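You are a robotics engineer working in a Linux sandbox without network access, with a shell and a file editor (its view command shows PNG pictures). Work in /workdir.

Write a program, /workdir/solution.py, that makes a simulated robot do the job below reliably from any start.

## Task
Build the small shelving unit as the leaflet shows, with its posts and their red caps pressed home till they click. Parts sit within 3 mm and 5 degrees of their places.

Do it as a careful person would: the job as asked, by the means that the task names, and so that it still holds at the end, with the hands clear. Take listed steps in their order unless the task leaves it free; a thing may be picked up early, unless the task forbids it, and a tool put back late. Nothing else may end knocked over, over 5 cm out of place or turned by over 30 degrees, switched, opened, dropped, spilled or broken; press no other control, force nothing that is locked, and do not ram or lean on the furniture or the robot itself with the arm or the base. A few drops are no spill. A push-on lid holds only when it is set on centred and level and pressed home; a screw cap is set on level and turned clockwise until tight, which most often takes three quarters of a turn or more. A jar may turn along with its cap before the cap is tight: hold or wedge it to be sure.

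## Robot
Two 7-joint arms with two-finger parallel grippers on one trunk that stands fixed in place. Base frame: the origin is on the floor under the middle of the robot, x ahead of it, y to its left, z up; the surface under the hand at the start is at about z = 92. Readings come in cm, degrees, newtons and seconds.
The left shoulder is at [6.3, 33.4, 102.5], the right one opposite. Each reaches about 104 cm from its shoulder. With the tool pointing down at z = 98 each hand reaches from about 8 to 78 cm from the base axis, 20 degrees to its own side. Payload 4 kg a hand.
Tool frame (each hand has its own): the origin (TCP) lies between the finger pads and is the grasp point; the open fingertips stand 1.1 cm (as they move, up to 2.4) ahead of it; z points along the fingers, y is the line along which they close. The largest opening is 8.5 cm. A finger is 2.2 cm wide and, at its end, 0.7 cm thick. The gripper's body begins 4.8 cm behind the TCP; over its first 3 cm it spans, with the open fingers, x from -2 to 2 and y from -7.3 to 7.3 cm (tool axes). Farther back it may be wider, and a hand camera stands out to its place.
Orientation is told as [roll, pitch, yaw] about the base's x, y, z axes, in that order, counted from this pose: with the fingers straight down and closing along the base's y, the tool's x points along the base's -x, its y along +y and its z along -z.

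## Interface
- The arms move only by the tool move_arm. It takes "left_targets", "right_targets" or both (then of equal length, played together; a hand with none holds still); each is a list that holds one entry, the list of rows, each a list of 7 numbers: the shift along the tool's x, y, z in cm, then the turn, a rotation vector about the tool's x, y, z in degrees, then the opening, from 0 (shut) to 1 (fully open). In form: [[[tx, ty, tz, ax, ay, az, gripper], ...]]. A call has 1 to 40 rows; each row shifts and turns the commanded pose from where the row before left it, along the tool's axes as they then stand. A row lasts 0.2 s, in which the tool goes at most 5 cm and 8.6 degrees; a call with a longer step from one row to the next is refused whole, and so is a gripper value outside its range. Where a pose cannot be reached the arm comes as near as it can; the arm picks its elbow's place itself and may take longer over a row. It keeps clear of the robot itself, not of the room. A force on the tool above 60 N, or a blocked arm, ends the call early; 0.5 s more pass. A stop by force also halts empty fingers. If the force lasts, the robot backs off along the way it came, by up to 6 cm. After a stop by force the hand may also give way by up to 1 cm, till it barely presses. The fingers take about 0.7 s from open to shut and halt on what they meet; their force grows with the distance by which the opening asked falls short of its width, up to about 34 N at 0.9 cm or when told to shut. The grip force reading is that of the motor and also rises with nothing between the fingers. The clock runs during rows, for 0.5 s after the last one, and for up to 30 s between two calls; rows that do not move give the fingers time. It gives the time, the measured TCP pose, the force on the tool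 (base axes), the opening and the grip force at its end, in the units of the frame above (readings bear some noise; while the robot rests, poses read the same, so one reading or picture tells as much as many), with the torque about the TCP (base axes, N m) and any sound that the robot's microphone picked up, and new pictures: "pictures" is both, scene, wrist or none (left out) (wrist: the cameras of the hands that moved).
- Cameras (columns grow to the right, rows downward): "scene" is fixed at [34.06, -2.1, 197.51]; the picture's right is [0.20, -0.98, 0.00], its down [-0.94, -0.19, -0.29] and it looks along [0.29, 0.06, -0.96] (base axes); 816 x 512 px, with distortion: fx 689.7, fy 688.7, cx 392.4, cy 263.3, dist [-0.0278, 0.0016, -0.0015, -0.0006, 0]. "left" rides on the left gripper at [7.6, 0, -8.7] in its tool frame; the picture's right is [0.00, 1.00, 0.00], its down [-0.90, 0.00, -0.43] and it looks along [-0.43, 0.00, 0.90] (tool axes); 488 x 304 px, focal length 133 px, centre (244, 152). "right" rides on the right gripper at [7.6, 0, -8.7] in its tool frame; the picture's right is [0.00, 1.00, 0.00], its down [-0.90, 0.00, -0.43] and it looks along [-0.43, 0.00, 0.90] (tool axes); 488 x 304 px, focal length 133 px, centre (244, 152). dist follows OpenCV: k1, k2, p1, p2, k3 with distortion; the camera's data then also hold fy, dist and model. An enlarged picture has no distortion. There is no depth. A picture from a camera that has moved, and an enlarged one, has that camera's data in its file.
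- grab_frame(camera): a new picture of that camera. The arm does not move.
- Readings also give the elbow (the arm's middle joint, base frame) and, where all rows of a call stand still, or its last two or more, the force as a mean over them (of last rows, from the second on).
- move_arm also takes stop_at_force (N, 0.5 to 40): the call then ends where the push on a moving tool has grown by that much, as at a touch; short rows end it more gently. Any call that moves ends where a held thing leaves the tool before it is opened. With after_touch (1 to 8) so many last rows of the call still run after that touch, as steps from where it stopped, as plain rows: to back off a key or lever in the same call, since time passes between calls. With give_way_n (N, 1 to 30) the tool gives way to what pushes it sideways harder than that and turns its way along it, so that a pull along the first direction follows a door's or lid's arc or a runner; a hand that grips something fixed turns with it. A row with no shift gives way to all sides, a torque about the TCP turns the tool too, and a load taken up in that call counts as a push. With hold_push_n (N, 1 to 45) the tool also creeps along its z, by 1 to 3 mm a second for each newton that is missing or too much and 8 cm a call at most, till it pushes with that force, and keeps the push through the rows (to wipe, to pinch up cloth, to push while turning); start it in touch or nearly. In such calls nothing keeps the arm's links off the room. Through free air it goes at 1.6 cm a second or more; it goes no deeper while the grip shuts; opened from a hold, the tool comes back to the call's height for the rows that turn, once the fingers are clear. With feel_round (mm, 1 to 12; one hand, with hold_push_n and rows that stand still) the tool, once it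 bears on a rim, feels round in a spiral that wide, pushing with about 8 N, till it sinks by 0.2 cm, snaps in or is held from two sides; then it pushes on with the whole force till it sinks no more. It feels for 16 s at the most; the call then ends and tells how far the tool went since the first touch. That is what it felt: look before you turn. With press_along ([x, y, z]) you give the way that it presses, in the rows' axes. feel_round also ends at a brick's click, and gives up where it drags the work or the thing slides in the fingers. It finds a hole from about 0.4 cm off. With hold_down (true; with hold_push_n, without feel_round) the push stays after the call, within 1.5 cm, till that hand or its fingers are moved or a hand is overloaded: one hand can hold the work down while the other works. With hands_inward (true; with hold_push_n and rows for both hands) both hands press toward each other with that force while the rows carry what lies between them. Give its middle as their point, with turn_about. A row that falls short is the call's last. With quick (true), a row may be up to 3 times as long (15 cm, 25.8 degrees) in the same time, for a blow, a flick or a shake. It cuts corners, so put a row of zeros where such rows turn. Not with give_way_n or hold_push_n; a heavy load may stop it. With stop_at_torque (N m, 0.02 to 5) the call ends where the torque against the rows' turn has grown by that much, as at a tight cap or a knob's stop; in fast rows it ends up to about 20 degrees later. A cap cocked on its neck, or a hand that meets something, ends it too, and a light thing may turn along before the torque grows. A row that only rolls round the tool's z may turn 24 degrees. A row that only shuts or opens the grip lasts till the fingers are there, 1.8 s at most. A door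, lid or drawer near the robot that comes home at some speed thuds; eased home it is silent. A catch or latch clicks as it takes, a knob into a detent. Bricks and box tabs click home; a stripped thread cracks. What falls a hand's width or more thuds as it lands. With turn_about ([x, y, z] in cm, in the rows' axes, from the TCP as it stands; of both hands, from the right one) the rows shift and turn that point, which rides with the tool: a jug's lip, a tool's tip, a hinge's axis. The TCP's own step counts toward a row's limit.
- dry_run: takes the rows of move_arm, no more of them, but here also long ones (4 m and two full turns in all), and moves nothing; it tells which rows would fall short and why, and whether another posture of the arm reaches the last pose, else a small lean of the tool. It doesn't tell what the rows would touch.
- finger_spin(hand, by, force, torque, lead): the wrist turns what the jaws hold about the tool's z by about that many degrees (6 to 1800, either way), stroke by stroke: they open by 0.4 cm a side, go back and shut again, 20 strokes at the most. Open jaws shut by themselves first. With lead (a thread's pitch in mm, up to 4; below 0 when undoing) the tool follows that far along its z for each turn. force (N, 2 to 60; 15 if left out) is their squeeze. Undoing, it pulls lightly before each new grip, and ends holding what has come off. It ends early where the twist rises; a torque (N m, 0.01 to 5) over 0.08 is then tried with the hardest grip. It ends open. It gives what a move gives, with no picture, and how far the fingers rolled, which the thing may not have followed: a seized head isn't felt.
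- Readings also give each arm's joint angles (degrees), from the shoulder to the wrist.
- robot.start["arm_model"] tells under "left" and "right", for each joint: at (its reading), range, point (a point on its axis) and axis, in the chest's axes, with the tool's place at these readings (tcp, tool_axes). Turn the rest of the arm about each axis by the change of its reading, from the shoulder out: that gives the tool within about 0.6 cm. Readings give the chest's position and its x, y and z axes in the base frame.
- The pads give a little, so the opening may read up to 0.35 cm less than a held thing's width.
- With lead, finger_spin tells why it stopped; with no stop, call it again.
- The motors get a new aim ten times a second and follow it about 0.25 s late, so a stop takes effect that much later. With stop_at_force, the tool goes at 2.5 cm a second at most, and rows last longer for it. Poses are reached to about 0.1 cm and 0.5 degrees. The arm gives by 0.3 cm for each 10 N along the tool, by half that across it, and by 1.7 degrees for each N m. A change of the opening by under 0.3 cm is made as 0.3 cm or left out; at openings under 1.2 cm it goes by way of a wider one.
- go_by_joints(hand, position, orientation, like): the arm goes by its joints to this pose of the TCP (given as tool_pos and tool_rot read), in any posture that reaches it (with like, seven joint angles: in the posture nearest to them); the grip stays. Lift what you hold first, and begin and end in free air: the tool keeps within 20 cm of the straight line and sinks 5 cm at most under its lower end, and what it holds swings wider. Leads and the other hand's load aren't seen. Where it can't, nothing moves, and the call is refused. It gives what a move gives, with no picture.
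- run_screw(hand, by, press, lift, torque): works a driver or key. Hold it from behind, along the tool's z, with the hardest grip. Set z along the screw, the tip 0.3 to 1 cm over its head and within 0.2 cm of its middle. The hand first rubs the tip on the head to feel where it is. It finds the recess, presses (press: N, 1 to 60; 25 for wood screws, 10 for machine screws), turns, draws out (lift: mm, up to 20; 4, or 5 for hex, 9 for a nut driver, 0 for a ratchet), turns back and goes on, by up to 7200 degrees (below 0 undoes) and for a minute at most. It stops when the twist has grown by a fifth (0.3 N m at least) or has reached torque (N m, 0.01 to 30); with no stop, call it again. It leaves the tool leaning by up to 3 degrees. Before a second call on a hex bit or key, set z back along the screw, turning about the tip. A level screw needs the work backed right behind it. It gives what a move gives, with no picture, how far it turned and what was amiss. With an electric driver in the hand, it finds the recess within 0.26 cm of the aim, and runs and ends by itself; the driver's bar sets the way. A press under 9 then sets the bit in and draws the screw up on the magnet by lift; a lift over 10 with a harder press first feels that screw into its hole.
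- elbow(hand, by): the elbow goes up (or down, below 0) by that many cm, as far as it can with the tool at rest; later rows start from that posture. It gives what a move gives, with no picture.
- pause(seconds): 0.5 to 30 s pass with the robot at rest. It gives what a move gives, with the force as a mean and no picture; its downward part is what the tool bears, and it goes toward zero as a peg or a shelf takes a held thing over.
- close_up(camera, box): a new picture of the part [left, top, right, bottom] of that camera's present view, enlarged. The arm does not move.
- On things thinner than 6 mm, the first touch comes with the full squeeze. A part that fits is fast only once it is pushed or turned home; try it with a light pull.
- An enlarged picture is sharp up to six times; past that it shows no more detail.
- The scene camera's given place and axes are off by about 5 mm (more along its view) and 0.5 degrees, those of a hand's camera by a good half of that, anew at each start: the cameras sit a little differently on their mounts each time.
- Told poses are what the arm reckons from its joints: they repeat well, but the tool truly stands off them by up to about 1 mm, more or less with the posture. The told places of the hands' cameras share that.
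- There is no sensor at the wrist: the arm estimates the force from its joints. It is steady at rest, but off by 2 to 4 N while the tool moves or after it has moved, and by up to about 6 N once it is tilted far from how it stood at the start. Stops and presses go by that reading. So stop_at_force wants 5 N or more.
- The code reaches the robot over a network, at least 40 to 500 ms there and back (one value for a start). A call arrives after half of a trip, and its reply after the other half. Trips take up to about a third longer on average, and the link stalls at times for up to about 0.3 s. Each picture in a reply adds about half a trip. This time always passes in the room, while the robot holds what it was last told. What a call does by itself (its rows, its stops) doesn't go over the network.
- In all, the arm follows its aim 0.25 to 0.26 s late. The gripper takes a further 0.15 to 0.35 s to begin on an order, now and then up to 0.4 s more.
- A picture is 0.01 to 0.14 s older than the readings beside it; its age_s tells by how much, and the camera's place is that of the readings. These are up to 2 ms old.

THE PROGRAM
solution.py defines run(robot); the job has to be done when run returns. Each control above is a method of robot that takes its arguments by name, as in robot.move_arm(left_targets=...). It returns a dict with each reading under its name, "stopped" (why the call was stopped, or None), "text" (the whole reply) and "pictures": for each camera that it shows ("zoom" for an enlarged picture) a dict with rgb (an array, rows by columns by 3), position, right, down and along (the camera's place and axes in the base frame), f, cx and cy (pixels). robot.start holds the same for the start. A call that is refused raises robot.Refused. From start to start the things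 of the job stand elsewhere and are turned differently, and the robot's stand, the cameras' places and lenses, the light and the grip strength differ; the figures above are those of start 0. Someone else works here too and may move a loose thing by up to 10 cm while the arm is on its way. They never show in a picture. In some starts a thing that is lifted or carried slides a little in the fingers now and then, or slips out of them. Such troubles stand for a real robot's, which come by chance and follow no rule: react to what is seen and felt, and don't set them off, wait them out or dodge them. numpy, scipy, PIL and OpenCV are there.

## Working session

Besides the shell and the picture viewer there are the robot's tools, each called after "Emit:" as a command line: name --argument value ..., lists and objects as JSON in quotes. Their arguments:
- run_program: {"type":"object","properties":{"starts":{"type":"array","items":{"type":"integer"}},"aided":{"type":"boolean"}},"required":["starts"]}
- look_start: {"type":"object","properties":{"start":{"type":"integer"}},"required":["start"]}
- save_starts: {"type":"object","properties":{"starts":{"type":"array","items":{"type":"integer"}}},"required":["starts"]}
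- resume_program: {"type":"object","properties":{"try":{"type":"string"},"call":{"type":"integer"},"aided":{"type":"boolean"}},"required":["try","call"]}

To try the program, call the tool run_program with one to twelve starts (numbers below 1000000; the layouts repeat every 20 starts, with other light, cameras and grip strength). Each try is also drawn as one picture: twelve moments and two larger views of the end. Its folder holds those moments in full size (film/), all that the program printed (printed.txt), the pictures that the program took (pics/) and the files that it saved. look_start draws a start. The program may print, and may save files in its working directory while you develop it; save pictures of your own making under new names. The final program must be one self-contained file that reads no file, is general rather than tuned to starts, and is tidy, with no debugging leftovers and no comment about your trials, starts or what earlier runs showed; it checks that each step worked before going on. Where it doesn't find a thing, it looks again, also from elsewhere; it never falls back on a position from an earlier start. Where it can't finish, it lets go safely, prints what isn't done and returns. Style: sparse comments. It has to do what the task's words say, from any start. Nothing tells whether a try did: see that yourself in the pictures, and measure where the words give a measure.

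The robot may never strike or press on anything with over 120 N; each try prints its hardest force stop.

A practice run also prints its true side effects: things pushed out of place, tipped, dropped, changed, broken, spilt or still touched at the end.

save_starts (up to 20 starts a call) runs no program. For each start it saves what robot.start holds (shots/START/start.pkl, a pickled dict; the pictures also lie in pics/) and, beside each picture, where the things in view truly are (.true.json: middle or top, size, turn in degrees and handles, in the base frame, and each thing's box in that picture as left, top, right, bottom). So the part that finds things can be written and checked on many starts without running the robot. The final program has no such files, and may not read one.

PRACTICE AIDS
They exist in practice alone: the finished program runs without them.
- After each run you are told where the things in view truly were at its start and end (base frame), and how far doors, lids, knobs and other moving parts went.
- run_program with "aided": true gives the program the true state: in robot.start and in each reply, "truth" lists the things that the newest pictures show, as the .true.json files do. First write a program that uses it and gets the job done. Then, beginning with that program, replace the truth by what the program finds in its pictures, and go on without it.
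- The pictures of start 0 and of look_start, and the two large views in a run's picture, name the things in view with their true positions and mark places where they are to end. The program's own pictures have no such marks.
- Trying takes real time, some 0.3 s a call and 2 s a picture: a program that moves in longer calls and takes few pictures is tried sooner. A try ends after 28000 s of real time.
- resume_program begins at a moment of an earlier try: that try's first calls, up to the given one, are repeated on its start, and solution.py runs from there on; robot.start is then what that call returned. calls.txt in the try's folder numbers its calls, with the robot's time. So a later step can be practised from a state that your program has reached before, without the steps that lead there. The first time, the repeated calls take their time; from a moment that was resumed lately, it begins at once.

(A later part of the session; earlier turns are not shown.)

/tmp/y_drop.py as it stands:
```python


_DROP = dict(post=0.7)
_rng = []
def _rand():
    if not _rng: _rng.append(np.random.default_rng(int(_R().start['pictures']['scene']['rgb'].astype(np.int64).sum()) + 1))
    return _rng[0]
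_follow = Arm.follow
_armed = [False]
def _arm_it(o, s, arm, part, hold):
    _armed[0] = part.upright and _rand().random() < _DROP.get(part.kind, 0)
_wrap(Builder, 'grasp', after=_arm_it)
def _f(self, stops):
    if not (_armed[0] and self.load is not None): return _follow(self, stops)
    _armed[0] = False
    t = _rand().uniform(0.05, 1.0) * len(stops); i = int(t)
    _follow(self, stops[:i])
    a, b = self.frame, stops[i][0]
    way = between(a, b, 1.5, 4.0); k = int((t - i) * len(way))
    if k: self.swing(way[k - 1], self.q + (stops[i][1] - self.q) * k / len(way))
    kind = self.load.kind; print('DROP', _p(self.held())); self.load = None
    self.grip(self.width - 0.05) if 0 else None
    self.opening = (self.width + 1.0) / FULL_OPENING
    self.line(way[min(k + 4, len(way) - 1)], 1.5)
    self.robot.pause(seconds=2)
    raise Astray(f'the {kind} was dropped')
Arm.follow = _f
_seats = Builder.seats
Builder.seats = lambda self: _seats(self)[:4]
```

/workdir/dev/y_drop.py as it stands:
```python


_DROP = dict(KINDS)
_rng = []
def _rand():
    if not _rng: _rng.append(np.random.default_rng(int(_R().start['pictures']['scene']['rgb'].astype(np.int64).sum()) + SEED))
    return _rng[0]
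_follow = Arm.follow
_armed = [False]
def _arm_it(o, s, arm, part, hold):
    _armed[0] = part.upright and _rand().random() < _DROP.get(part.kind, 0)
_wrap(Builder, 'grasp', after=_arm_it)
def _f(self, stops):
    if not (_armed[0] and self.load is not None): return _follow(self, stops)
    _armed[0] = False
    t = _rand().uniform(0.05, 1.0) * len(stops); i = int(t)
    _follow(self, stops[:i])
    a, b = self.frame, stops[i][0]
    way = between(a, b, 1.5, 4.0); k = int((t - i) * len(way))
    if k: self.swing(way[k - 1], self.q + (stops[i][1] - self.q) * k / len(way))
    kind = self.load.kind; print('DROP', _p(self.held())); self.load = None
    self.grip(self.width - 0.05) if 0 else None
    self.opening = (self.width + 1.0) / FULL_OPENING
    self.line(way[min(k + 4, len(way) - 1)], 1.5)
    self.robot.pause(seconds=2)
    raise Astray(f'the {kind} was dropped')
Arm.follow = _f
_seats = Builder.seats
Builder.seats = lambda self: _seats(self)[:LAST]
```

```bash
cd /workdir/dev; wc -l *.py; cat mk.sh inj.sh; cat a_geom.py
```

```text
   217 a_geom.py
   265 b_motion.py
   305 c_vision.py
   220 d_scene.py
   552 e_build.py
     5 ed.py
    52 fake.py
    21 grip.py
    32 kin0.py
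    47 lib0.py
    12 mont.py
    14 show.py
    28 tv.py
    24 vis0.py
   122 x_mech.py
    23 x_shelf.py
   125 x_stat.py
   117 x_stat2.py
    14 x_survey.py
    29 y_drop.py
    94 z_log.py
  2318 total
#!/bin/sh
# usage: mk.sh [extra dev parts...]
cd /workdir/dev && cat a_geom.py b_motion.py c_vision.py d_scene.py e_build.py "$@" > ../solution.py
#!/bin/sh
# usage: inj.sh KINDS LAST SEED
cd /workdir/dev && sed "s/KINDS/$1/; s/LAST/$2/; s/SEED/$3/" y_drop.py > /tmp/y_drop.py && ./mk.sh z_log.py /tmp/y_drop.py
"""Builds the small shelving unit: posts, short spacers, shelf, long spacers, shelf, caps.

Lengths are in cm and angles in degrees. Poses are 4x4 matrices in the base frame; a part's
own frame has its origin in the middle of its foot and z along its axis.
"""
import copy
import itertools
from collections import Counter
from dataclasses import dataclass

import cv2
import numpy as np
from scipy import ndimage, optimize
from scipy.spatial.transform import Rotation

UP = np.array([0.0, 0.0, 1.0])
DOWN_TOOL = np.diag([-1.0, 1.0, -1.0])
TABLE_Z, BOARD_THICKNESS = 92.0, 1.2
FULL_OPENING, FINGER_WIDTH = 8.5, 2.2

# The kit: radius and height of its round parts, and where the four corner tubes are.
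ROUND = {"post": (0.6, 19.0), "short spacer": (0.98, 4.5), "long spacer": (0.98, 6.5),
         "cap": (0.95, 1.8), "holder": (1.25, 2.8), "peg": (0.6, 2.0), "post top": (0.6, 0.93),
         "post shaft": (0.6, 1.2)}
CORNERS = np.array([[9.0, 5.0, 0.0], [-9.0, 5.0, 0.0], [-9.0, -5.0, 0.0], [9.0, -5.0, 0.0]])
PLATE = np.array([22.0, 14.0, 0.8])
SOCKET_RADIUS, SOCKET_TOP = 1.13, 3.0
SLEEVE_RADIUS, SHELF_HEIGHT, SHELF_FLOOR, RAIL_RADIUS = 1.08, 2.2, 0.3, 0.2
BORE, CHAMFER = 0.65, 0.15
POST_BEVEL, CAP_BEVEL = (0.2, 0.33), (0.35, 0.35)
LEAFLET, LEAFLET_LEAN = np.array([30.0, 41.6, 0.0]), 31.0


class Trouble(Exception):
    """A step could not be done."""


class Astray(Trouble):
    """A part is not where it was thought to be."""


def turn(axis, degrees):
    return Rotation.from_euler(axis, degrees, degrees=True).as_matrix()


def pose(position=(0, 0, 0), rotation=np.eye(3)):
    out = np.eye(4)
    out[:3, :3], out[:3, 3] = rotation, position
    return out


def poses(points, rotations=(np.eye(3),)):
    """Every rotation at every point."""
    frames = np.tile(np.eye(4), (len(rotations), len(points), 1, 1))
    frames[..., :3, 3], frames[..., :3, :3] = points, np.array(rotations)[:, None]
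    return frames.reshape(-1, 4, 4)


def along(axes):
    """Rotations whose z is the given axis and whose x points as far down as it can."""
    x, y, z = np.transpose(axes)
    return Rotation.from_euler("ZY", np.transpose([np.arctan2(y, x), np.arctan2(np.hypot(x, y), z)])).as_matrix()


LYING = turn("y", 90)
CAMERA = pose([7.6, 0, -8.7], turn("y", -25.5) @ turn("z", 90))
PICTURE, FOCUS = np.array([488, 304]), 133.0
LEAFLET_SHEET = pose(UP * 0.8, turn("y", LEAFLET_LEAN - 90)) @ pose([LEAFLET[0] / 2, 0, 0])


def apply(frame, points):
    return np.asarray(points, float) @ frame[:3, :3].T + frame[:3, 3]


def shifted(frame, by):
    return pose(frame[:3, 3] + by, frame[:3, :3])


def nudged(frame, six):
    """The frame after a shift and a turn (radians) along its own axes."""
    return frame @ pose(six[:3], Rotation.from_rotvec(six[3:]).as_matrix())


def unit(v):
    return v / np.linalg.norm(v, axis=-1, keepdims=True)


def angle_between(a, b):
    return np.degrees(np.arccos(np.clip(unit(a) @ unit(b), -1, 1)))


def hand_rotation(heading, tilt):
    """Fingers lean from straight down toward the heading, with the camera on the upper side."""
    return turn("z", heading) @ turn("y", -tilt) @ DOWN_TOOL @ turn("z", 180)


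def between(a, b, step, degrees):
    """Poses on the straight way from a to b, without a."""
    spin = Rotation.from_matrix(a[:3, :3].T @ b[:3, :3]).as_rotvec()
    shift = b[:3, 3] - a[:3, 3]
    n = int(np.ceil(max(np.linalg.norm(shift) / step, np.degrees(np.linalg.norm(spin)) / degrees, 1e-6)))
    return [pose(a[:3, 3] + shift * t, a[:3, :3] @ Rotation.from_rotvec(spin * t).as_matrix())
            for t in np.arange(1, n + 1) / n]


def ring(radius, z, count=16):
    a = np.arange(count) * 2 * np.pi / count
    return np.stack([radius * np.cos(a), radius * np.sin(a), np.full(count, float(z))], 1)


def box_points(low, high, step=1.3):
    counts = np.ceil(np.abs(np.subtract(high, low)) / step).astype(int) + 1
    return np.stack(np.meshgrid(*map(np.linspace, low, high, counts), indexing="ij"), -1).reshape(-1, 3)


@dataclass
class Solid:
    """A cylinder (size: radius, height) or a box (size: three lengths) standing on its frame."""
    frame: np.ndarray
    size: tuple

    def distance(self, points):
        p = (points - self.frame[:3, 3]) @ self.frame[:3, :3]
        axial = np.abs(p[..., 2] - self.size[-1] / 2) - self.size[-1] / 2
        if len(self.size) == 2:
            d = [np.hypot(p[..., 0], p[..., 1]) - self.size[0], axial]
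        else:
            d = [np.abs(p[..., 0]) - self.size[0] / 2, np.abs(p[..., 1]) - self.size[1] / 2, axial]
        return np.sqrt(sum(np.maximum(x, 0) ** 2 for x in d)) + np.minimum(np.maximum.reduce(d), 0)

    @property
    def top(self):
        return self.frame[2, 3] + self.size[-1]

    def points(self):
        if len(self.size) == 2:
            heights = np.linspace(0, self.size[1], int(self.size[1] / 1.5) + 2)
            return apply(self.frame, np.vstack([ring(self.size[0], z, 8) for z in heights]))
        x, y, z = self.size
        return apply(self.frame, box_points((-x / 2, -y / 2, 0), (x / 2, y / 2, z), 2.5))


@dataclass(eq=False)
class Part:
    """A thing and its pose; keyed where it matters, and is known, which of its like ends is the foot."""
    kind: str
    frame: np.ndarray
    keyed: bool = False

    @classmethod
    def around(cls, kind, middle, axis):
        return cls(kind, pose(middle - axis * ROUND[kind][1] / 2, along(axis)))

    @property
    def height(self):
        return ROUND[self.kind][1] if self.kind in ROUND else SHELF_HEIGHT if self.kind == "shelf" else SOCKET_TOP

    @property
    def foot(self):
        return self.frame[:3, 3]

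    @property
    def axis(self):
        return self.frame[:3, 2]

    @property
    def middle(self):
        return self.foot + self.axis * self.height / 2

    @property
    def upright(self):
        return self.axis[2] > 0.97

    @property
    def reversible(self):
        return self.kind in ROUND and self.kind != "cap" and not self.keyed

    def core(self):
        """Points on the part's axis, or on those of its corner tubes."""
        along = np.outer(np.linspace(0.8, self.height - 0.8, int(self.height / 1.6) + 1), UP)
        return apply(self.frame, along if self.kind in ROUND else (CORNERS[:, None] + along).reshape(-1, 3))

    def offset(self, other):
        """How far the other part is from being in this one's place."""
        gaps = np.linalg.norm(self.core()[:, None] - other.core(), axis=2).min(1).max()
        return gaps if self.reversible else max(gaps, np.linalg.norm(self.axis - other.axis))

    def points(self):
        return np.vstack([solid.points() for solid in self.solids()])

    def solids(self):
        if self.kind in ROUND:
            return [Solid(self.frame, ROUND[self.kind])]
        if self.kind == "leaflet":
            return [Solid(self.frame @ LEAFLET_SHEET @ pose(-UP), (LEAFLET[0] + 1.5, LEAFLET[1] + 1.5, 1.2))]
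        if self.kind == "base":
            boxes, radius = [((0, 0, 0), tuple(PLATE))], SOCKET_RADIUS
        else:
            (x, y, _), wall = CORNERS[0], 2 * RAIL_RADIUS
            boxes, radius = [((0, 0, 0), (2 * x, 2 * y, SHELF_FLOOR))], SLEEVE_RADIUS
            for side in (1, -1):
                boxes += [((0, side * y, 0), (2 * x, wall, SHELF_HEIGHT)), ((side * x, 0, 0), (wall, 2 * y, SHELF_HEIGHT))]
        return ([Solid(self.frame @ pose(place), size) for place, size in boxes]
                + [Solid(self.frame @ pose(corner), (radius, self.height)) for corner in CORNERS])


def clearance(points, solids, far=12.0):
    """Least distance, up to far, from each set of points (last two axes) to any of the solids."""
    sets = points.reshape(-1, *points.shape[-2:])
    centres = sets.mean(1)
    sizes = np.linalg.norm(sets - centres[:, None], axis=2).max(1)
    least = np.full(len(sets), far)
    for solid in solids:
        near = solid.distance(centres) - sizes < least
        if near.any():
            least[near] = np.minimum(least[near], solid.distance(sets[near]).min(1))
    return least.reshape(points.shape[:-2])
```

```bash
cd /workdir/dev; cat b_motion.py
```

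```text
def finger_tip(width):
    return -3.35 + np.sqrt(5.7 ** 2 - (width / 2 - 0.67) ** 2)


def hand_pieces(width):
    """Convex pieces of the hand, each as points in the tool frame; the two pads come first."""
    tip, inner = finger_tip(width), width / 2
    hinge = np.array([inner + 0.65, tip - 4.85])
    knuckle = np.array([5.7 + 0.06 * width, -6.9 - 0.22 * width])

    def link(a, b, half, thick):
        return np.array([[x, y + dy, z] for y, z in np.linspace(a, b, 6)
                         for x in (-half, 0, half) for dy in (-thick, thick)])

    finger = [np.vstack([box_points((-1.1, inner, tip - 3.75), (1.1, inner + 0.75, tip)),
                         box_points((-0.8, inner + 1.4, tip - 3.75), (0.8, inner + 1.4, tip - 0.8))]),
              link(hinge + (0.4, 1.1), (1.3, -8.4), 1.95, 0.7),
              link(hinge + (1.8, 0.2), knuckle, 1.4, 0.7),
              link(knuckle, (3.0, -9.0), 1.4, 0.7)]
    pieces = [piece * (1, side, 1) for piece in finger for side in (1, -1)]
    return pieces + [box_points((-1.6, -2.5, -10.5), (1.6, 2.5, -4.8), 1.7),
                     np.vstack([ring(3.8, z) for z in np.arange(-26.4, -10, 2.0)]),
                     box_points((-5.7, -2.7, -12.4), (-3.0, 2.7, -8.5)),
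                     box_points((3.5, -4.7, -17.0), (7.9, 4.7, -14.4), 2.4),
                     box_points((6.5, -1.3, -11.5), (9.6, 1.3, -8.2), 1.7)]


class Chain:
    """Kinematics of one arm; every method works on a batch of postures."""

    def __init__(self, start, side):
        model = start["arm_model"][side]
        chest, origin = np.array(start["chest axes"]), np.array(start["chest position"])
        self.zero, self.range = np.array(model["at"]), np.array(model["range"])
        self.axes = unit(np.array(model["axis"]) @ chest)
        self.points = np.array(model["point"]) @ chest + origin
        self.tcp = np.array(model["tcp"]) @ chest + origin
        self.rotation = Rotation.from_matrix((np.array(model["tool_axes"]) @ chest).T).as_matrix()
        self.cross = np.array([np.cross(np.eye(3), a) for a in self.axes])

    def forward(self, q):
        change = np.radians(q - self.zero)
        rot, shift = np.tile(np.eye(3), (len(q), 1, 1)), np.zeros((len(q), 3))
        points, axes = [], []
        for i, k in enumerate(self.cross):
            points.append(rot @ self.points[i] + shift)
            axes.append(rot @ self.axes[i])
            a = change[:, i, None, None]
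            rot = rot @ (np.eye(3) + np.sin(a) * k + (1 - np.cos(a)) * (k @ k))
            shift = points[-1] - rot @ self.points[i]
        return rot @ self.tcp + shift, rot @ self.rotation, np.stack(points, 1), np.stack(axes, 1)

    def solve(self, q, goal, steps):
        """Least joint motion toward the goal poses, which is also how the robot follows rows."""
        for _ in range(steps):
            tcp, rot, points, axes = self.forward(q)
            miss = np.hstack([(goal[..., :3, 3] - tcp) / 30,
                              Rotation.from_matrix(goal[..., :3, :3] @ rot.transpose(0, 2, 1)).as_rotvec()])
            jac = np.concatenate([np.cross(axes, tcp[:, None] - points) / 30, axes], 2)
            step = (jac @ np.linalg.solve(jac.transpose(0, 2, 1) @ jac + 1e-4 * np.eye(6), miss[..., None]))[..., 0]
            q = q + np.degrees(step / np.maximum(1, np.abs(step).max(1, keepdims=True) / 0.5))
        return q, 30 * np.linalg.norm(miss, axis=1)

    def inside(self, q):
        return np.all((q > self.range[:, 0] + 4) & (q < self.range[:, 1] - 4), 1) & (q[:, 3] > 14)

    def strain(self, q):
        """Grows toward the joints' ends, a straight wrist or elbow and a low or twisted elbow."""
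        room = np.minimum(q - self.range[:, 0], self.range[:, 1] - q)
        wanted = np.array([30, 20, 30, 14, 30, 14, 30])
        elbow = self.forward(q)[2][:, 3, 2] - self.points[1, 2]
        return (np.sum(np.maximum(0, 1 - room / wanted) ** 2, 1) * 12
                + np.maximum(0, 1 - q[:, 5] / 35) ** 2 * 10 + (q[:, 2] / 55) ** 2
                + np.maximum(0, 1 - q[:, 3] / 40) ** 2 * 10
                + np.maximum(0, 1 - elbow / 32) ** 2 * 20)

    def links(self, q):
        """Points along the upper arm and the forearm."""
        joints = self.forward(q)[2]
        t = np.linspace(0, 1, 8)[1:, None]
        return np.concatenate([joints[:, a, None] * (1 - t) + joints[:, b, None] * t for a, b in ((1, 3), (3, 5))], 1)


@dataclass
class Plan:
    cost: float
    choice: int
    path: list
    first: np.ndarray
    last: np.ndarray


class Arm:
    LINK_RADIUS = 6.0

    def __init__(self, robot, side):
        self.robot, self.side = robot, side
        self.outward = 1 if side == "left" else -1
        self.mount = np.zeros(6)
        self.chain = Chain(robot.start, side)
        self.opening = 1.0
        self.load = self.hold = self.source = None
        self.clicked = False
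        self.read(robot.start)
        self.aim = self.frame
        self.resting = self.solids()

    def read(self, reply):
        self.frame = pose(reply[self.side + "_tool_pos"], turn("xyz", reply[self.side + "_tool_rot"]) @ DOWN_TOOL)
        self.q = np.array(reply[self.side + "_joint angles"])
        self.width = reply[self.side + "_grip_width"]
        self.force = np.array(reply[self.side + "_contact_force"])
        self.stopped = reply["stopped"]
        self.clicked |= any(line.startswith("heard") and ("snap" in line or "click" in line)
                            for line in reply["text"].splitlines())
        if self.load is not None and (self.width < 0.1 or "left the tool" in (self.stopped or "")):
            kind, self.load, self.aim = self.load.kind, None, self.frame
            raise Astray(f"the {kind} slipped from the fingers")

    def play(self, rows, **options):
        for i in range(0, len(rows), 40):
            self.read(self.robot.move_arm(**{self.side + "_targets": [rows[i:i + 40]]}, pictures="none", **options))
            if self.stopped:
                along_line = "row's line" in self.stopped
                self.aim = pose(self.frame[:3, 3], self.aim[:3, :3]) if along_line else self.frame
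                break

    def line(self, goal, step=3.0, **options):
        rows = []
        for frame in between(self.aim, goal, step, 7.0):
            move = np.linalg.inv(self.aim) @ frame
            spin = Rotation.from_matrix(move[:3, :3]).as_rotvec(degrees=True)
            rows.append([*move[:3, 3].tolist(), *spin.tolist(), self.opening])
            self.aim = frame
        self.play(rows, **options)

    def lift(self, height, step=3.0, **options):
        self.line(shifted(self.aim, UP * height), step, **options)

    def trim(self, goal, step=1.0, **options):
        """In free air: brings the measured pose, rather than the commanded one, to the goal."""
        self.line(goal @ np.linalg.inv(self.frame) @ self.aim, step, **options)

    def grip(self, width):
        self.opening = float(np.clip(width / FULL_OPENING, 0, 1))
        self.play([[0.0] * 6 + [self.opening]])

    def push_down(self, force, sideways=np.zeros(3), rows=5, **options):
        step, down = np.array([sideways / rows, -UP]) @ self.aim[:3, :3]
        self.play([[*step.tolist(), 0.0, 0.0, 0.0, self.opening]] * rows, hold_push_n=force, press_along=down.tolist(), **options)
        self.aim = pose(self.frame[:3, 3], self.aim[:3, :3])

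    def held(self):
        return Part(self.load.kind, self.frame @ self.load.frame)

    def look(self, points, margin, masked=True):
        """An enlarged picture that takes in the points with a margin round them."""
        points = (points[:, None] + np.vstack([np.eye(3), -np.eye(3)]) * margin).reshape(-1, 3)
        local = apply(np.linalg.inv(self.frame @ CAMERA), points)
        pixels = local[:, :2] / np.maximum(local[:, 2:], 0.5) * FOCUS + PICTURE / 2
        low, high = pixels.min(0).clip(0, PICTURE), pixels.max(0).clip(0, PICTURE)
        share = np.clip(np.max((high - low) / PICTURE), 0.2, 1.0)
        return self.view((low + high) / 2, share, np.linalg.norm(local.mean(0)), masked)

    def view(self, middle, share, distance, masked=True):
        half = PICTURE / 2 * share
        middle = np.clip(middle, half, PICTURE - half)
        box = np.round([*(middle - half), *(middle + half)]).astype(int).tolist()
        return View(self.robot.close_up(camera=self.side, box=box)["pictures"]["zoom"], self, distance, masked)

    def swing(self, goal, q):
        angles = Rotation.from_matrix(goal[:3, :3] @ DOWN_TOOL).as_euler("xyz", degrees=True)
        self.read(self.robot.go_by_joints(hand=self.side, position=goal[:3, 3].tolist(),
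                                          orientation=angles.tolist(), like=q.tolist()))
        self.aim = self.frame if self.stopped else goal

    def outline(self):
        """Points of the hand and of what it holds, in the tool frame."""
        load = [] if self.load is None else [self.hold.sweep(self.load.kind) if self.hold.sag else self.load.points()]
        return np.vstack(hand_pieces(self.width) + load)

    def solids(self):
        """This arm as an obstacle for the other one."""
        joints = self.chain.forward(self.q[None])[2][0]
        out = []
        for a, b, radius in ((joints[1], joints[3], 6.5), (joints[3], joints[5], 6.5), (joints[5], self.frame[:3, 3], 9.0)):
            rot = Rotation.align_vectors([b - a], [UP])[0].as_matrix()
            out.append(Solid(pose(a - 5 * unit(b - a), rot), (radius, np.linalg.norm(b - a) + 10)))
        return out

    def plans(self, paths, solids, costs=None):
        """Postures in which the hand can follow one of the paths (equally long lists of poses), best first."""
        paths = np.array(paths)
        q, choice = [], []
        for i, path in enumerate(paths):
            wrist = path[0, :3, 3] - 31 * path[0, :3, 2] - self.chain.points[1]
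            azimuth = np.degrees(np.arctan2(wrist[1], wrist[0])) * self.chain.axes[0, 2]
            for swivel, roll in itertools.product((-55, -25, 0, 25, 55), (-60, 60)):
                q.append([azimuth + 0.6 * swivel, 30, swivel, 85, roll, 65, 0])
                choice.append(i)
        q, choice = np.array(q), np.array(choice)
        first = (self.chain.solve(q, paths[choice, 0], 25)[0] + 180) % 360 - 180
        q, worst, good = first, np.zeros(len(q)), np.ones(len(q), bool)
        for k in range(paths.shape[1]):
            q, miss = self.chain.solve(q, paths[choice, k], 4)
            room = clearance(self.chain.links(q), solids) - self.LINK_RADIUS
            good &= self.chain.inside(q) & (miss < 0.2) & (room > 1.0) & (q[:, 5] > 10)
            worst = np.maximum(worst, self.chain.strain(q) + np.maximum(0, 4 - room) * 0.5)
        total = worst + (0 if costs is None else np.asarray(costs)[choice])
        return [Plan(total[i], choice[i], list(paths[choice[i]]), first[i], q[i]) for i in np.argsort(total) if good[i]]

    def swing_is_clear(self, a, b, solids, margin):
        q = np.linspace(a, b, int(np.abs(b - a).max() / 2.5) + 2)
        tcp, rot = self.chain.forward(q)[:2]
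        if np.linalg.norm(tcp - np.linspace(tcp[0], tcp[-1], len(q)), axis=1).max() > 7:
            return False
        if tcp[:, 2].min() < min(tcp[0, 2], tcp[-1, 2]) - 3:
            return False
        room = clearance(self.outline()[::2] @ rot.transpose(0, 2, 1) + tcp[:, None], solids)
        return room.min() > margin and clearance(self.chain.links(q), solids).min() > self.LINK_RADIUS + 0.5

    def route(self, plan, legs, detour, solids):
        """Stops on a bowed way to the plan's start, with the joints changing evenly; None if it isn't clear."""
        goal = plan.path[0]
        ends = np.array([apply(frame, self.outline()) for frame in (self.frame, goal)])
        margin = min(2.0, clearance(ends, solids).min() - 1.0)
        stops, last = [], self.q
        for share in np.arange(1, legs + 1) / legs:
            frame, q = goal, plan.first
            if share < 1:
                guess = (self.q + (plan.first - self.q) * share)[None]
                position = self.frame[:3, 3] * (1 - share) + goal[:3, 3] * share
                position += np.sqrt(np.sin(np.pi * share)) * np.array([-detour[0], 0, detour[1]])
                frame = pose(position, self.chain.forward(guess)[1][0])
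                (q,), miss = self.chain.solve(guess, frame, 12)
                if miss[0] > 0.2 or not self.chain.inside(q[None])[0]:
                    return None
            if not self.swing_is_clear(last, q, solids, margin):
                return None
            stops.append((frame, q))
            last = q
        return stops

    def travel(self, plans, solids):
        """Goes by the joints to the start of the best plan that has a clear way; returns that plan or None."""
        ways = [(1, (0, 0)), (3, (0, 0)), (4, (3, 3)), (5, (0, 8)), (5, (10, 4)), (5, (8, 12)), (6, (20, 5)), (6, (18, 16))]
        plans = sorted(plans, key=lambda p: p.cost + np.abs(p.first - self.q).sum() / 100)
        for group in (plans[:3], plans[3:40:4]):
            for (legs, detour), plan in itertools.product(ways, group):
                stops = self.route(plan, legs, detour, solids)
                if stops and self.follow(stops):
                    return plan
        return None

    def follow(self, stops):
        try:
            for frame, q in stops:
                self.swing(frame, q)
                if self.stopped:
                    return False
        except self.robot.Refused:
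            return False
        return True
```

```bash
cd /workdir/dev; cat c_vision.py
```

```text
def ramp(x, low, high):
    return np.clip((x - low) / (high - low), 0, 1)


def above_most(x):
    return ramp(x - np.percentile(x, 85), 0, 0.07)


FEATURES = {
    "yellow": lambda r, g, b: ramp((g - b) / (g + 12), 0.42, 0.76),
    "blue": lambda r, g, b: ramp((b - r) / (b + 12), 0.1, 0.55),
    "red": lambda r, g, b: ramp((r - g) / (r + 12), 0.28, 0.6),
    "brown": lambda r, g, b: above_most((r - g) / (r + 12)),
    "wood": lambda r, g, b: ramp((r - b) / (r + 12), 0.18, 0.4),
    "white": lambda r, g, b: ramp(b / (r + 12), 0.6, 0.85) * ramp(b, 60, 130),
    "dark": lambda r, g, b: -np.log(r + g + 30),
    "any": lambda r, g, b: np.log(np.dstack([r, g, b]) + 15),
}
FEATURES["paired"] = FEATURES["any"]
COLOURS = {"short spacer": "yellow", "long spacer": "blue", "cap": "red"}


def strokes(start, end, count):
    """Cuts the way between two batches of values into so many strokes of five values each."""
    share = ((np.arange(count)[:, None] + np.linspace(0.1, 0.9, 5)) / count)[..., None]
    return start[:, None, None] * (1 - share) + end[:, None, None] * share


def curve(start, end, count):
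    """Strokes between two places given as (radius, angle, height)."""
    ends = [np.stack(np.broadcast_arrays(*place), -1) for place in (start, end)]
    radius, angle, height = np.moveaxis(strokes(*ends, count), -1, 0)
    return np.stack([radius * np.cos(angle), radius * np.sin(angle), height], -1)


def rim(eye, radius, length, depth=0.0):
    """A circle in that end of a cylinder which faces the eye, if one does."""
    above = eye[:, 2] > length / 2
    height = np.where(above, length - depth, depth)
    radius = radius * (np.abs(eye[:, 2] - length / 2) - length / 2 > 0.2 * np.hypot(eye[:, 0], eye[:, 1]))
    return curve((radius, 0, height), (radius, np.where(above, 2, -2) * np.pi, height), 4)


def tangents(eye, radius):
    facing = np.arctan2(eye[:, 1], eye[:, 0])
    half = np.arccos(radius / np.maximum(np.hypot(eye[:, 0], eye[:, 1]), radius))
    return facing + half, facing - half


def flanks(eye, radius, low, high, count, taper=0.0):
    """The straight edges of a cylinder, in pairs: the right ones, then the left ones."""
    right, left = tangents(eye, radius)
    return np.concatenate([curve((radius, right, low), (radius - taper, right, high), count),
                           curve((radius - taper, left, high), (radius, left, low), count)[:, ::-1]], 1)


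def ends(eye, radius, length, top=(0, 0), bottom=(0, 0)):
    """The curved edges of a cylinder whose ends may be bevelled by (radius, length)."""
    right, left = tangents(eye, radius)
    arcs = []
    for (inward, along), z, sign, start, end in ((top, length, 1, right, left), (bottom, 0, -1, left, right)):
        flat = along * np.hypot(eye[:, 0], eye[:, 1]) > inward * np.abs(eye[:, 2] - z)
        r, height, beyond = radius - inward * flat, z - sign * along * ~flat, sign * (eye[:, 2] - z) > 0
        arcs.append(curve((r, start, height), (r, end + sign * 2 * np.pi * beyond, height), 3))
    return np.concatenate(arcs, 1)


def tube(eye, radius, length, count, bevel=(0, 0)):
    lines = [flanks(eye, radius, 0, length - bevel[1], count), ends(eye, radius, length, bevel)]
    if any(bevel):
        lines.insert(0, flanks(eye, radius, length - bevel[1], length, 1, bevel[0]))
    return np.concatenate(lines, 1)


def slab(eye, size, count, margin=0.0):
    """Silhouette of a flat box, seen from above."""
    corners = np.sign(CORNERS) * size / 2
    lines = []
    for a, b in zip(corners, np.roll(corners, -1, 0)):
        way = unit(b - a)
        level = np.outer((eye - a) @ np.cross(way, UP) < 0, UP * size[2])
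        lines.append(strokes(a + way * margin + level, b - way * margin + level, count))
    return np.concatenate(lines, 1)


def within(frame, eye, lines):
    return apply(frame, lines(apply(np.linalg.inv(frame), eye)))


def outline(kind, eye, close=False):
    """(feature, strokes) that eyes at these places in a part's frame see; the feature lies to their left."""
    if kind in ROUND:
        radius, length = ROUND[kind]
        if kind == "post":
            return [("paired", flanks(eye, radius, POST_BEVEL[1], length - POST_BEVEL[1], 6)),
                    ("any", ends(eye, radius, length, POST_BEVEL, POST_BEVEL)),
                    ("any", rim(eye, radius - POST_BEVEL[0], length))]
        if kind == "post top":
            return [("any", tube(eye, radius, length, 1, POST_BEVEL)[:, :-3]), ("any", rim(eye, radius - POST_BEVEL[0], length))]
        if kind == "post shaft":
            return [("any", flanks(eye, radius, 0, length, 1))]
        if kind == "holder":
            return [("brown", tube(eye, radius, length, 1))]
        if kind == "cap":
            return [("red", tube(eye, radius, length, 1, CAP_BEVEL)), ("dark", rim(eye, BORE * (eye[:, 2] < 0), length, CHAMFER))]
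        lines = [(COLOURS[kind], tube(eye, radius, length, 2)), ("dark", rim(eye, BORE, length, CHAMFER))]
        if close:
            # The glossy sides lose their colour when they are seen at a slant.
            lines += [("any", flanks(eye, radius, 0, length / 2, 1)), ("any", ends(eye, radius, length)),
                      ("any", rim(eye, radius, length))]
        return lines
    if kind == "leaflet":
        return [("white", within(LEAFLET_SHEET, eye, lambda e: slab(e, LEAFLET, 4)))]
    if kind == "socket":
        return [("dark", rim(eye, BORE, SOCKET_TOP, CHAMFER))]
    if kind == "base":
        return [("dark", slab(eye, PLATE, 3))] + [("dark", rim(eye, BORE, SOCKET_TOP, CHAMFER) + c) for c in CORNERS]
    lines = [("dark", slab(eye, 2 * CORNERS[0] + 2 * RAIL_RADIUS, 2, 2.0))]
    for a, b in zip(CORNERS, np.roll(CORNERS, -1, 0)):
        way, length = unit(b - a), np.linalg.norm(b - a)
        rail = pose(a + UP * (SHELF_HEIGHT - RAIL_RADIUS), np.array([UP, np.cross(way, UP), way]).T)
        lines += [("dark", within(rail, eye, lambda e: flanks(e, RAIL_RADIUS, 1.5, length - 1.5, 2))),
                  ("dark", tube(eye - a, SLEEVE_RADIUS, SHELF_HEIGHT, 1) + a),
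                  ("any", rim(eye, BORE, SHELF_HEIGHT, CHAMFER) + a)]
    return lines


class View:
    """One picture of a hand's camera."""

    def __init__(self, picture, arm, distance, masked=True):
        self.arm, self.scale = arm, picture["f"] / distance
        self.rgb = picture["rgb"].astype(np.float32)
        axes = np.array([picture["right"], picture["down"], picture["along"]]).T
        self.told = pose(picture["position"], Rotation.from_matrix(axes).as_matrix())
        self.f, self.centre = picture["f"], np.float32([picture["cx"], picture["cy"]]) - 0.5
        self.earlier = None
        self.hidden = np.zeros(self.rgb.shape[:2], np.uint8)
        self.hide([apply(arm.frame, piece) for piece in hand_pieces(arm.width)[:9] if masked])

    def hide(self, pieces):
        self.maps, self.hidden = {}, self.hidden.copy()
        for piece in pieces:
            cv2.fillConvexPoly(self.hidden, cv2.convexHull(self.project(piece).clip(-9999, 9999).astype(np.int32)), 1)

    def without(self, parts):
        view = copy.copy(self)
        view.hide([part.points() for part in parts])
        return view

    @property
    def frame(self):
        return nudged(self.told, self.arm.mount)

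    def pixels(self, local):
        return local[..., :2] / np.maximum(local[..., 2:], 1e-3) * self.f + self.centre

    def project(self, points):
        return self.pixels(apply(np.linalg.inv(self.frame), points))

    def covers(self, kind, frames):
        points = Part(kind, np.eye(4)).core() @ frames[:, :3, :3].transpose(0, 2, 1) + frames[:, None, :3, 3]
        return np.any(np.all(np.abs(self.project(points) / PICTURE - 0.5) < 0.5, 2), 1) | (kind == "socket")

    def sample(self, feature, blur, pixels):
        if (feature, blur) not in self.maps:
            image = cv2.GaussianBlur(FEATURES[feature](*cv2.split(self.rgb)), (0, 0), blur)
            image[self.hidden > 0] = np.nan
            self.maps[feature, blur] = image
        flat = pixels.reshape(len(pixels), -1, 2).clip(-9, 9999)
        values = cv2.remap(self.maps[feature, blur], flat, None, cv2.INTER_LINEAR, borderValue=(np.nan,) * 4)
        return values.reshape(*pixels.shape[:-1], -1)

    def at(self, feature, points):
        """The feature where each of the points is seen; NaN for those out of sight."""
        return self.sample(feature, 1.0, self.project(points).astype(np.float32))[..., 0]

    def match(self, kind, frames, blur):
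        """For each pose: the mean contrast along the part's outline, and the share of it that is in sight."""
        local = np.linalg.inv(self.frame) @ frames
        eye = -np.einsum("nji,nj->ni", local[:, :3, :3], local[:, :3, 3])
        blur = 2 ** (np.round(2 * np.log2(max(0.7, blur * self.scale))) / 2)
        scores, seen, weights = [], [], []
        for feature, lines in outline(kind, eye, self.scale > 20):
            points = lines.reshape(len(lines), -1, 3) @ local[:, :3, :3].transpose(0, 2, 1) + local[:, None, :3, 3]
            points = points.reshape(lines.shape).astype(np.float32)
            pixels = self.pixels(points)
            way = np.gradient(pixels, axis=2)
            length = np.linalg.norm(way, axis=-1, keepdims=True) + 1e-6
            left = way[..., ::-1] * np.float32([1, -1]) / length * float(1.2 * blur + 0.4)
            step = self.sample(feature, blur, pixels + left) - self.sample(feature, blur, pixels - left)
            seen.append(np.isfinite(step[..., 0]).mean(2))
            step = np.nan_to_num(step).mean(2)
            step = step[..., 0] if step.shape[-1] == 1 else np.sqrt(np.mean(step ** 2, -1))
            if feature == "paired":
                step = np.tile(np.sqrt(np.prod(np.split(step, 2, 1), 0)), 2)
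            scores.append(step / (np.abs(step) + 0.25))
            weights.append(np.clip(length.sum((2, 3)) * points[:, :, 2, 2] / self.f, 1e-6, 1.5))
        return [np.average(np.hstack(values), 1, np.hstack(weights)) for values in (scores, seen)]


def rate(kind, views, frames, blur):
    """How well each pose explains the views, from about 0 to 0.7."""
    sums = np.zeros((2, len(frames)))
    for view in views:
        inside = np.flatnonzero(view.covers(kind, frames))
        for batch in np.array_split(inside, len(inside) // 2000 + 1) if len(inside) else ():
            sums[:, batch] += view.match(kind, frames[batch], blur)
    return mean_score(*sums, len(views))


def novelty(kind, views, frames, blur):
    """The rating, less that for what was already to be seen there in earlier pictures."""
    scores = rate(kind, views, frames, blur)
    best = np.argsort(-scores)[:3000]
    earlier = rate(kind, [view.earlier for view in views if view.earlier], frames[best], blur)
    out = np.full(len(frames), -1.0)
    out[best] = scores[best] - 0.7 * np.maximum(0, earlier)
    return out


def post_ends(view, frames):
    """For each pose of a post: how clearly its top shows, with a shaft below it and none above."""
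    top = frames @ pose(UP * (ROUND["post"][1] - ROUND["post top"][1]))
    return sum(weight * rate(kind, [view], top @ pose(UP * z), 0.02)
               for kind, z, weight in (("post top", 0, 1), ("post shaft", -1.2, 0.5), ("post shaft", 1.05, -0.5)))


def mean_score(total, seen, count):
    return total / np.maximum(seen + 0.1, min(0.4 * count, 1.3))


def middles(kind, frames):
    return frames[:, :3, 3] + frames[:, :3, 2] * Part(kind, frames[0]).height / 2


def refine(part, views, spread, finest=0.04, effort=70, stiffness=0.002, riders=()):
    """The best pose near the part's, and its score; spread holds shifts and turns about its own middle.

    Riders are other parts that move with it.
    """
    spread = np.array([*spread[:3], *np.radians(spread[3:])])
    free = np.flatnonzero(spread)
    middle = pose(UP * part.height / 2)
    sights = [(view, other.kind, np.linalg.inv(part.frame) @ other.frame) for view in views for other in (part, *riders)
              if view.covers(other.kind, other.frame[None])[0]]
    if not sights:
        return part, 0.0

    def frames(samples):
        six = np.zeros((len(samples), 6))
        six[:, free] = samples * spread[free]
        moves = np.tile(np.eye(4), (len(six), 1, 1))
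        moves[:, :3, :3], moves[:, :3, 3] = Rotation.from_rotvec(six[:, 3:]).as_matrix(), six[:, :3]
        return part.frame @ middle @ moves @ np.linalg.inv(middle)

    def weigh(batch, blur):
        return np.sum([view.match(kind, batch @ place, blur) for view, kind, place in sights], 0)

    random = np.random.default_rng(0)
    best, cover = np.zeros(len(free)), np.eye(len(free))
    for blur in np.geomspace(max(0.4 * np.median(spread[:3]), finest), finest, 8 + 2 * len(free)):
        samples = np.vstack([best, random.multivariate_normal(best, cover, effort * len(free))])
        total, seen = weigh(frames(samples), blur)
        score = total / (seen.mean() + 0.1) - stiffness * np.sum(samples ** 2, 1)
        elite = samples[np.argsort(-score)[:len(samples) // 8]]
        cover = 0.3 * cover + (elite - best).T @ (elite - best) / len(elite)
        best = elite.mean(0)
    frame = frames(best[None])
    return Part(part.kind, frame[0]), mean_score(*weigh(frame, finest), len(views))[0]


def search(kind, views, frames, blur, spread, count, rating=rate):
    """The best few poses among the frames, refined, with their scores; no two are in the same place."""
    scores, places, found = rating(kind, views, frames, blur), middles(kind, frames), []
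    for _ in range(count if len(frames) else 0):
        best = np.argmax(scores)
        part = refine(Part(kind, frames[best]), views, spread, 0.08, 30)[0]
        found.append((part, rating(kind, views, part.frame[None], 0.08)[0]))
        for place in (places[best], part.middle):
            scores[np.linalg.norm(places - place, axis=1) < max(3.5 * blur, part.height / 3)] = -1
    return sorted(found, key=lambda pair: -pair[1])


def calibrate(base, views, arms):
    """Finds the base, the board's height and how each camera sits on its mount from the sockets in all views."""
    marks = []
    for view, corner in itertools.product(views, CORNERS):
        socket, score = refine(Part("socket", base.frame @ pose(corner)), [view], (0.35, 0.35, 0, 0, 0, 0))
        if score > 0.3:
            mouth = UP * (SOCKET_TOP - CHAMFER)
            marks.append((view, corner + mouth, view.project(socket.foot + mouth)))

    def misses(x):
        frame = nudged(base.frame, [*x[:3], 0, 0, x[3]])
        for arm, mount in zip(arms, x[4:].reshape(-1, 6)):
            arm.mount = mount
        off = [(view.project(apply(frame, point)) - pixel) / view.f / 0.002 for view, point, pixel in marks]
        return np.concatenate(off + [arm.mount / np.repeat([0.25, 0.005], 3) for arm in arms])

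    fit = optimize.least_squares(misses, np.zeros(4 + 6 * len(arms)), loss="soft_l1", f_scale=2.0, x_scale="jac")
    good = np.sum(np.abs(misses(fit.x)[:2 * len(marks)]).reshape(-1, 2).max(1) < 4)
    return Part("base", nudged(base.frame, [*fit.x[:3], 0, 0, fit.x[3]])), good
```

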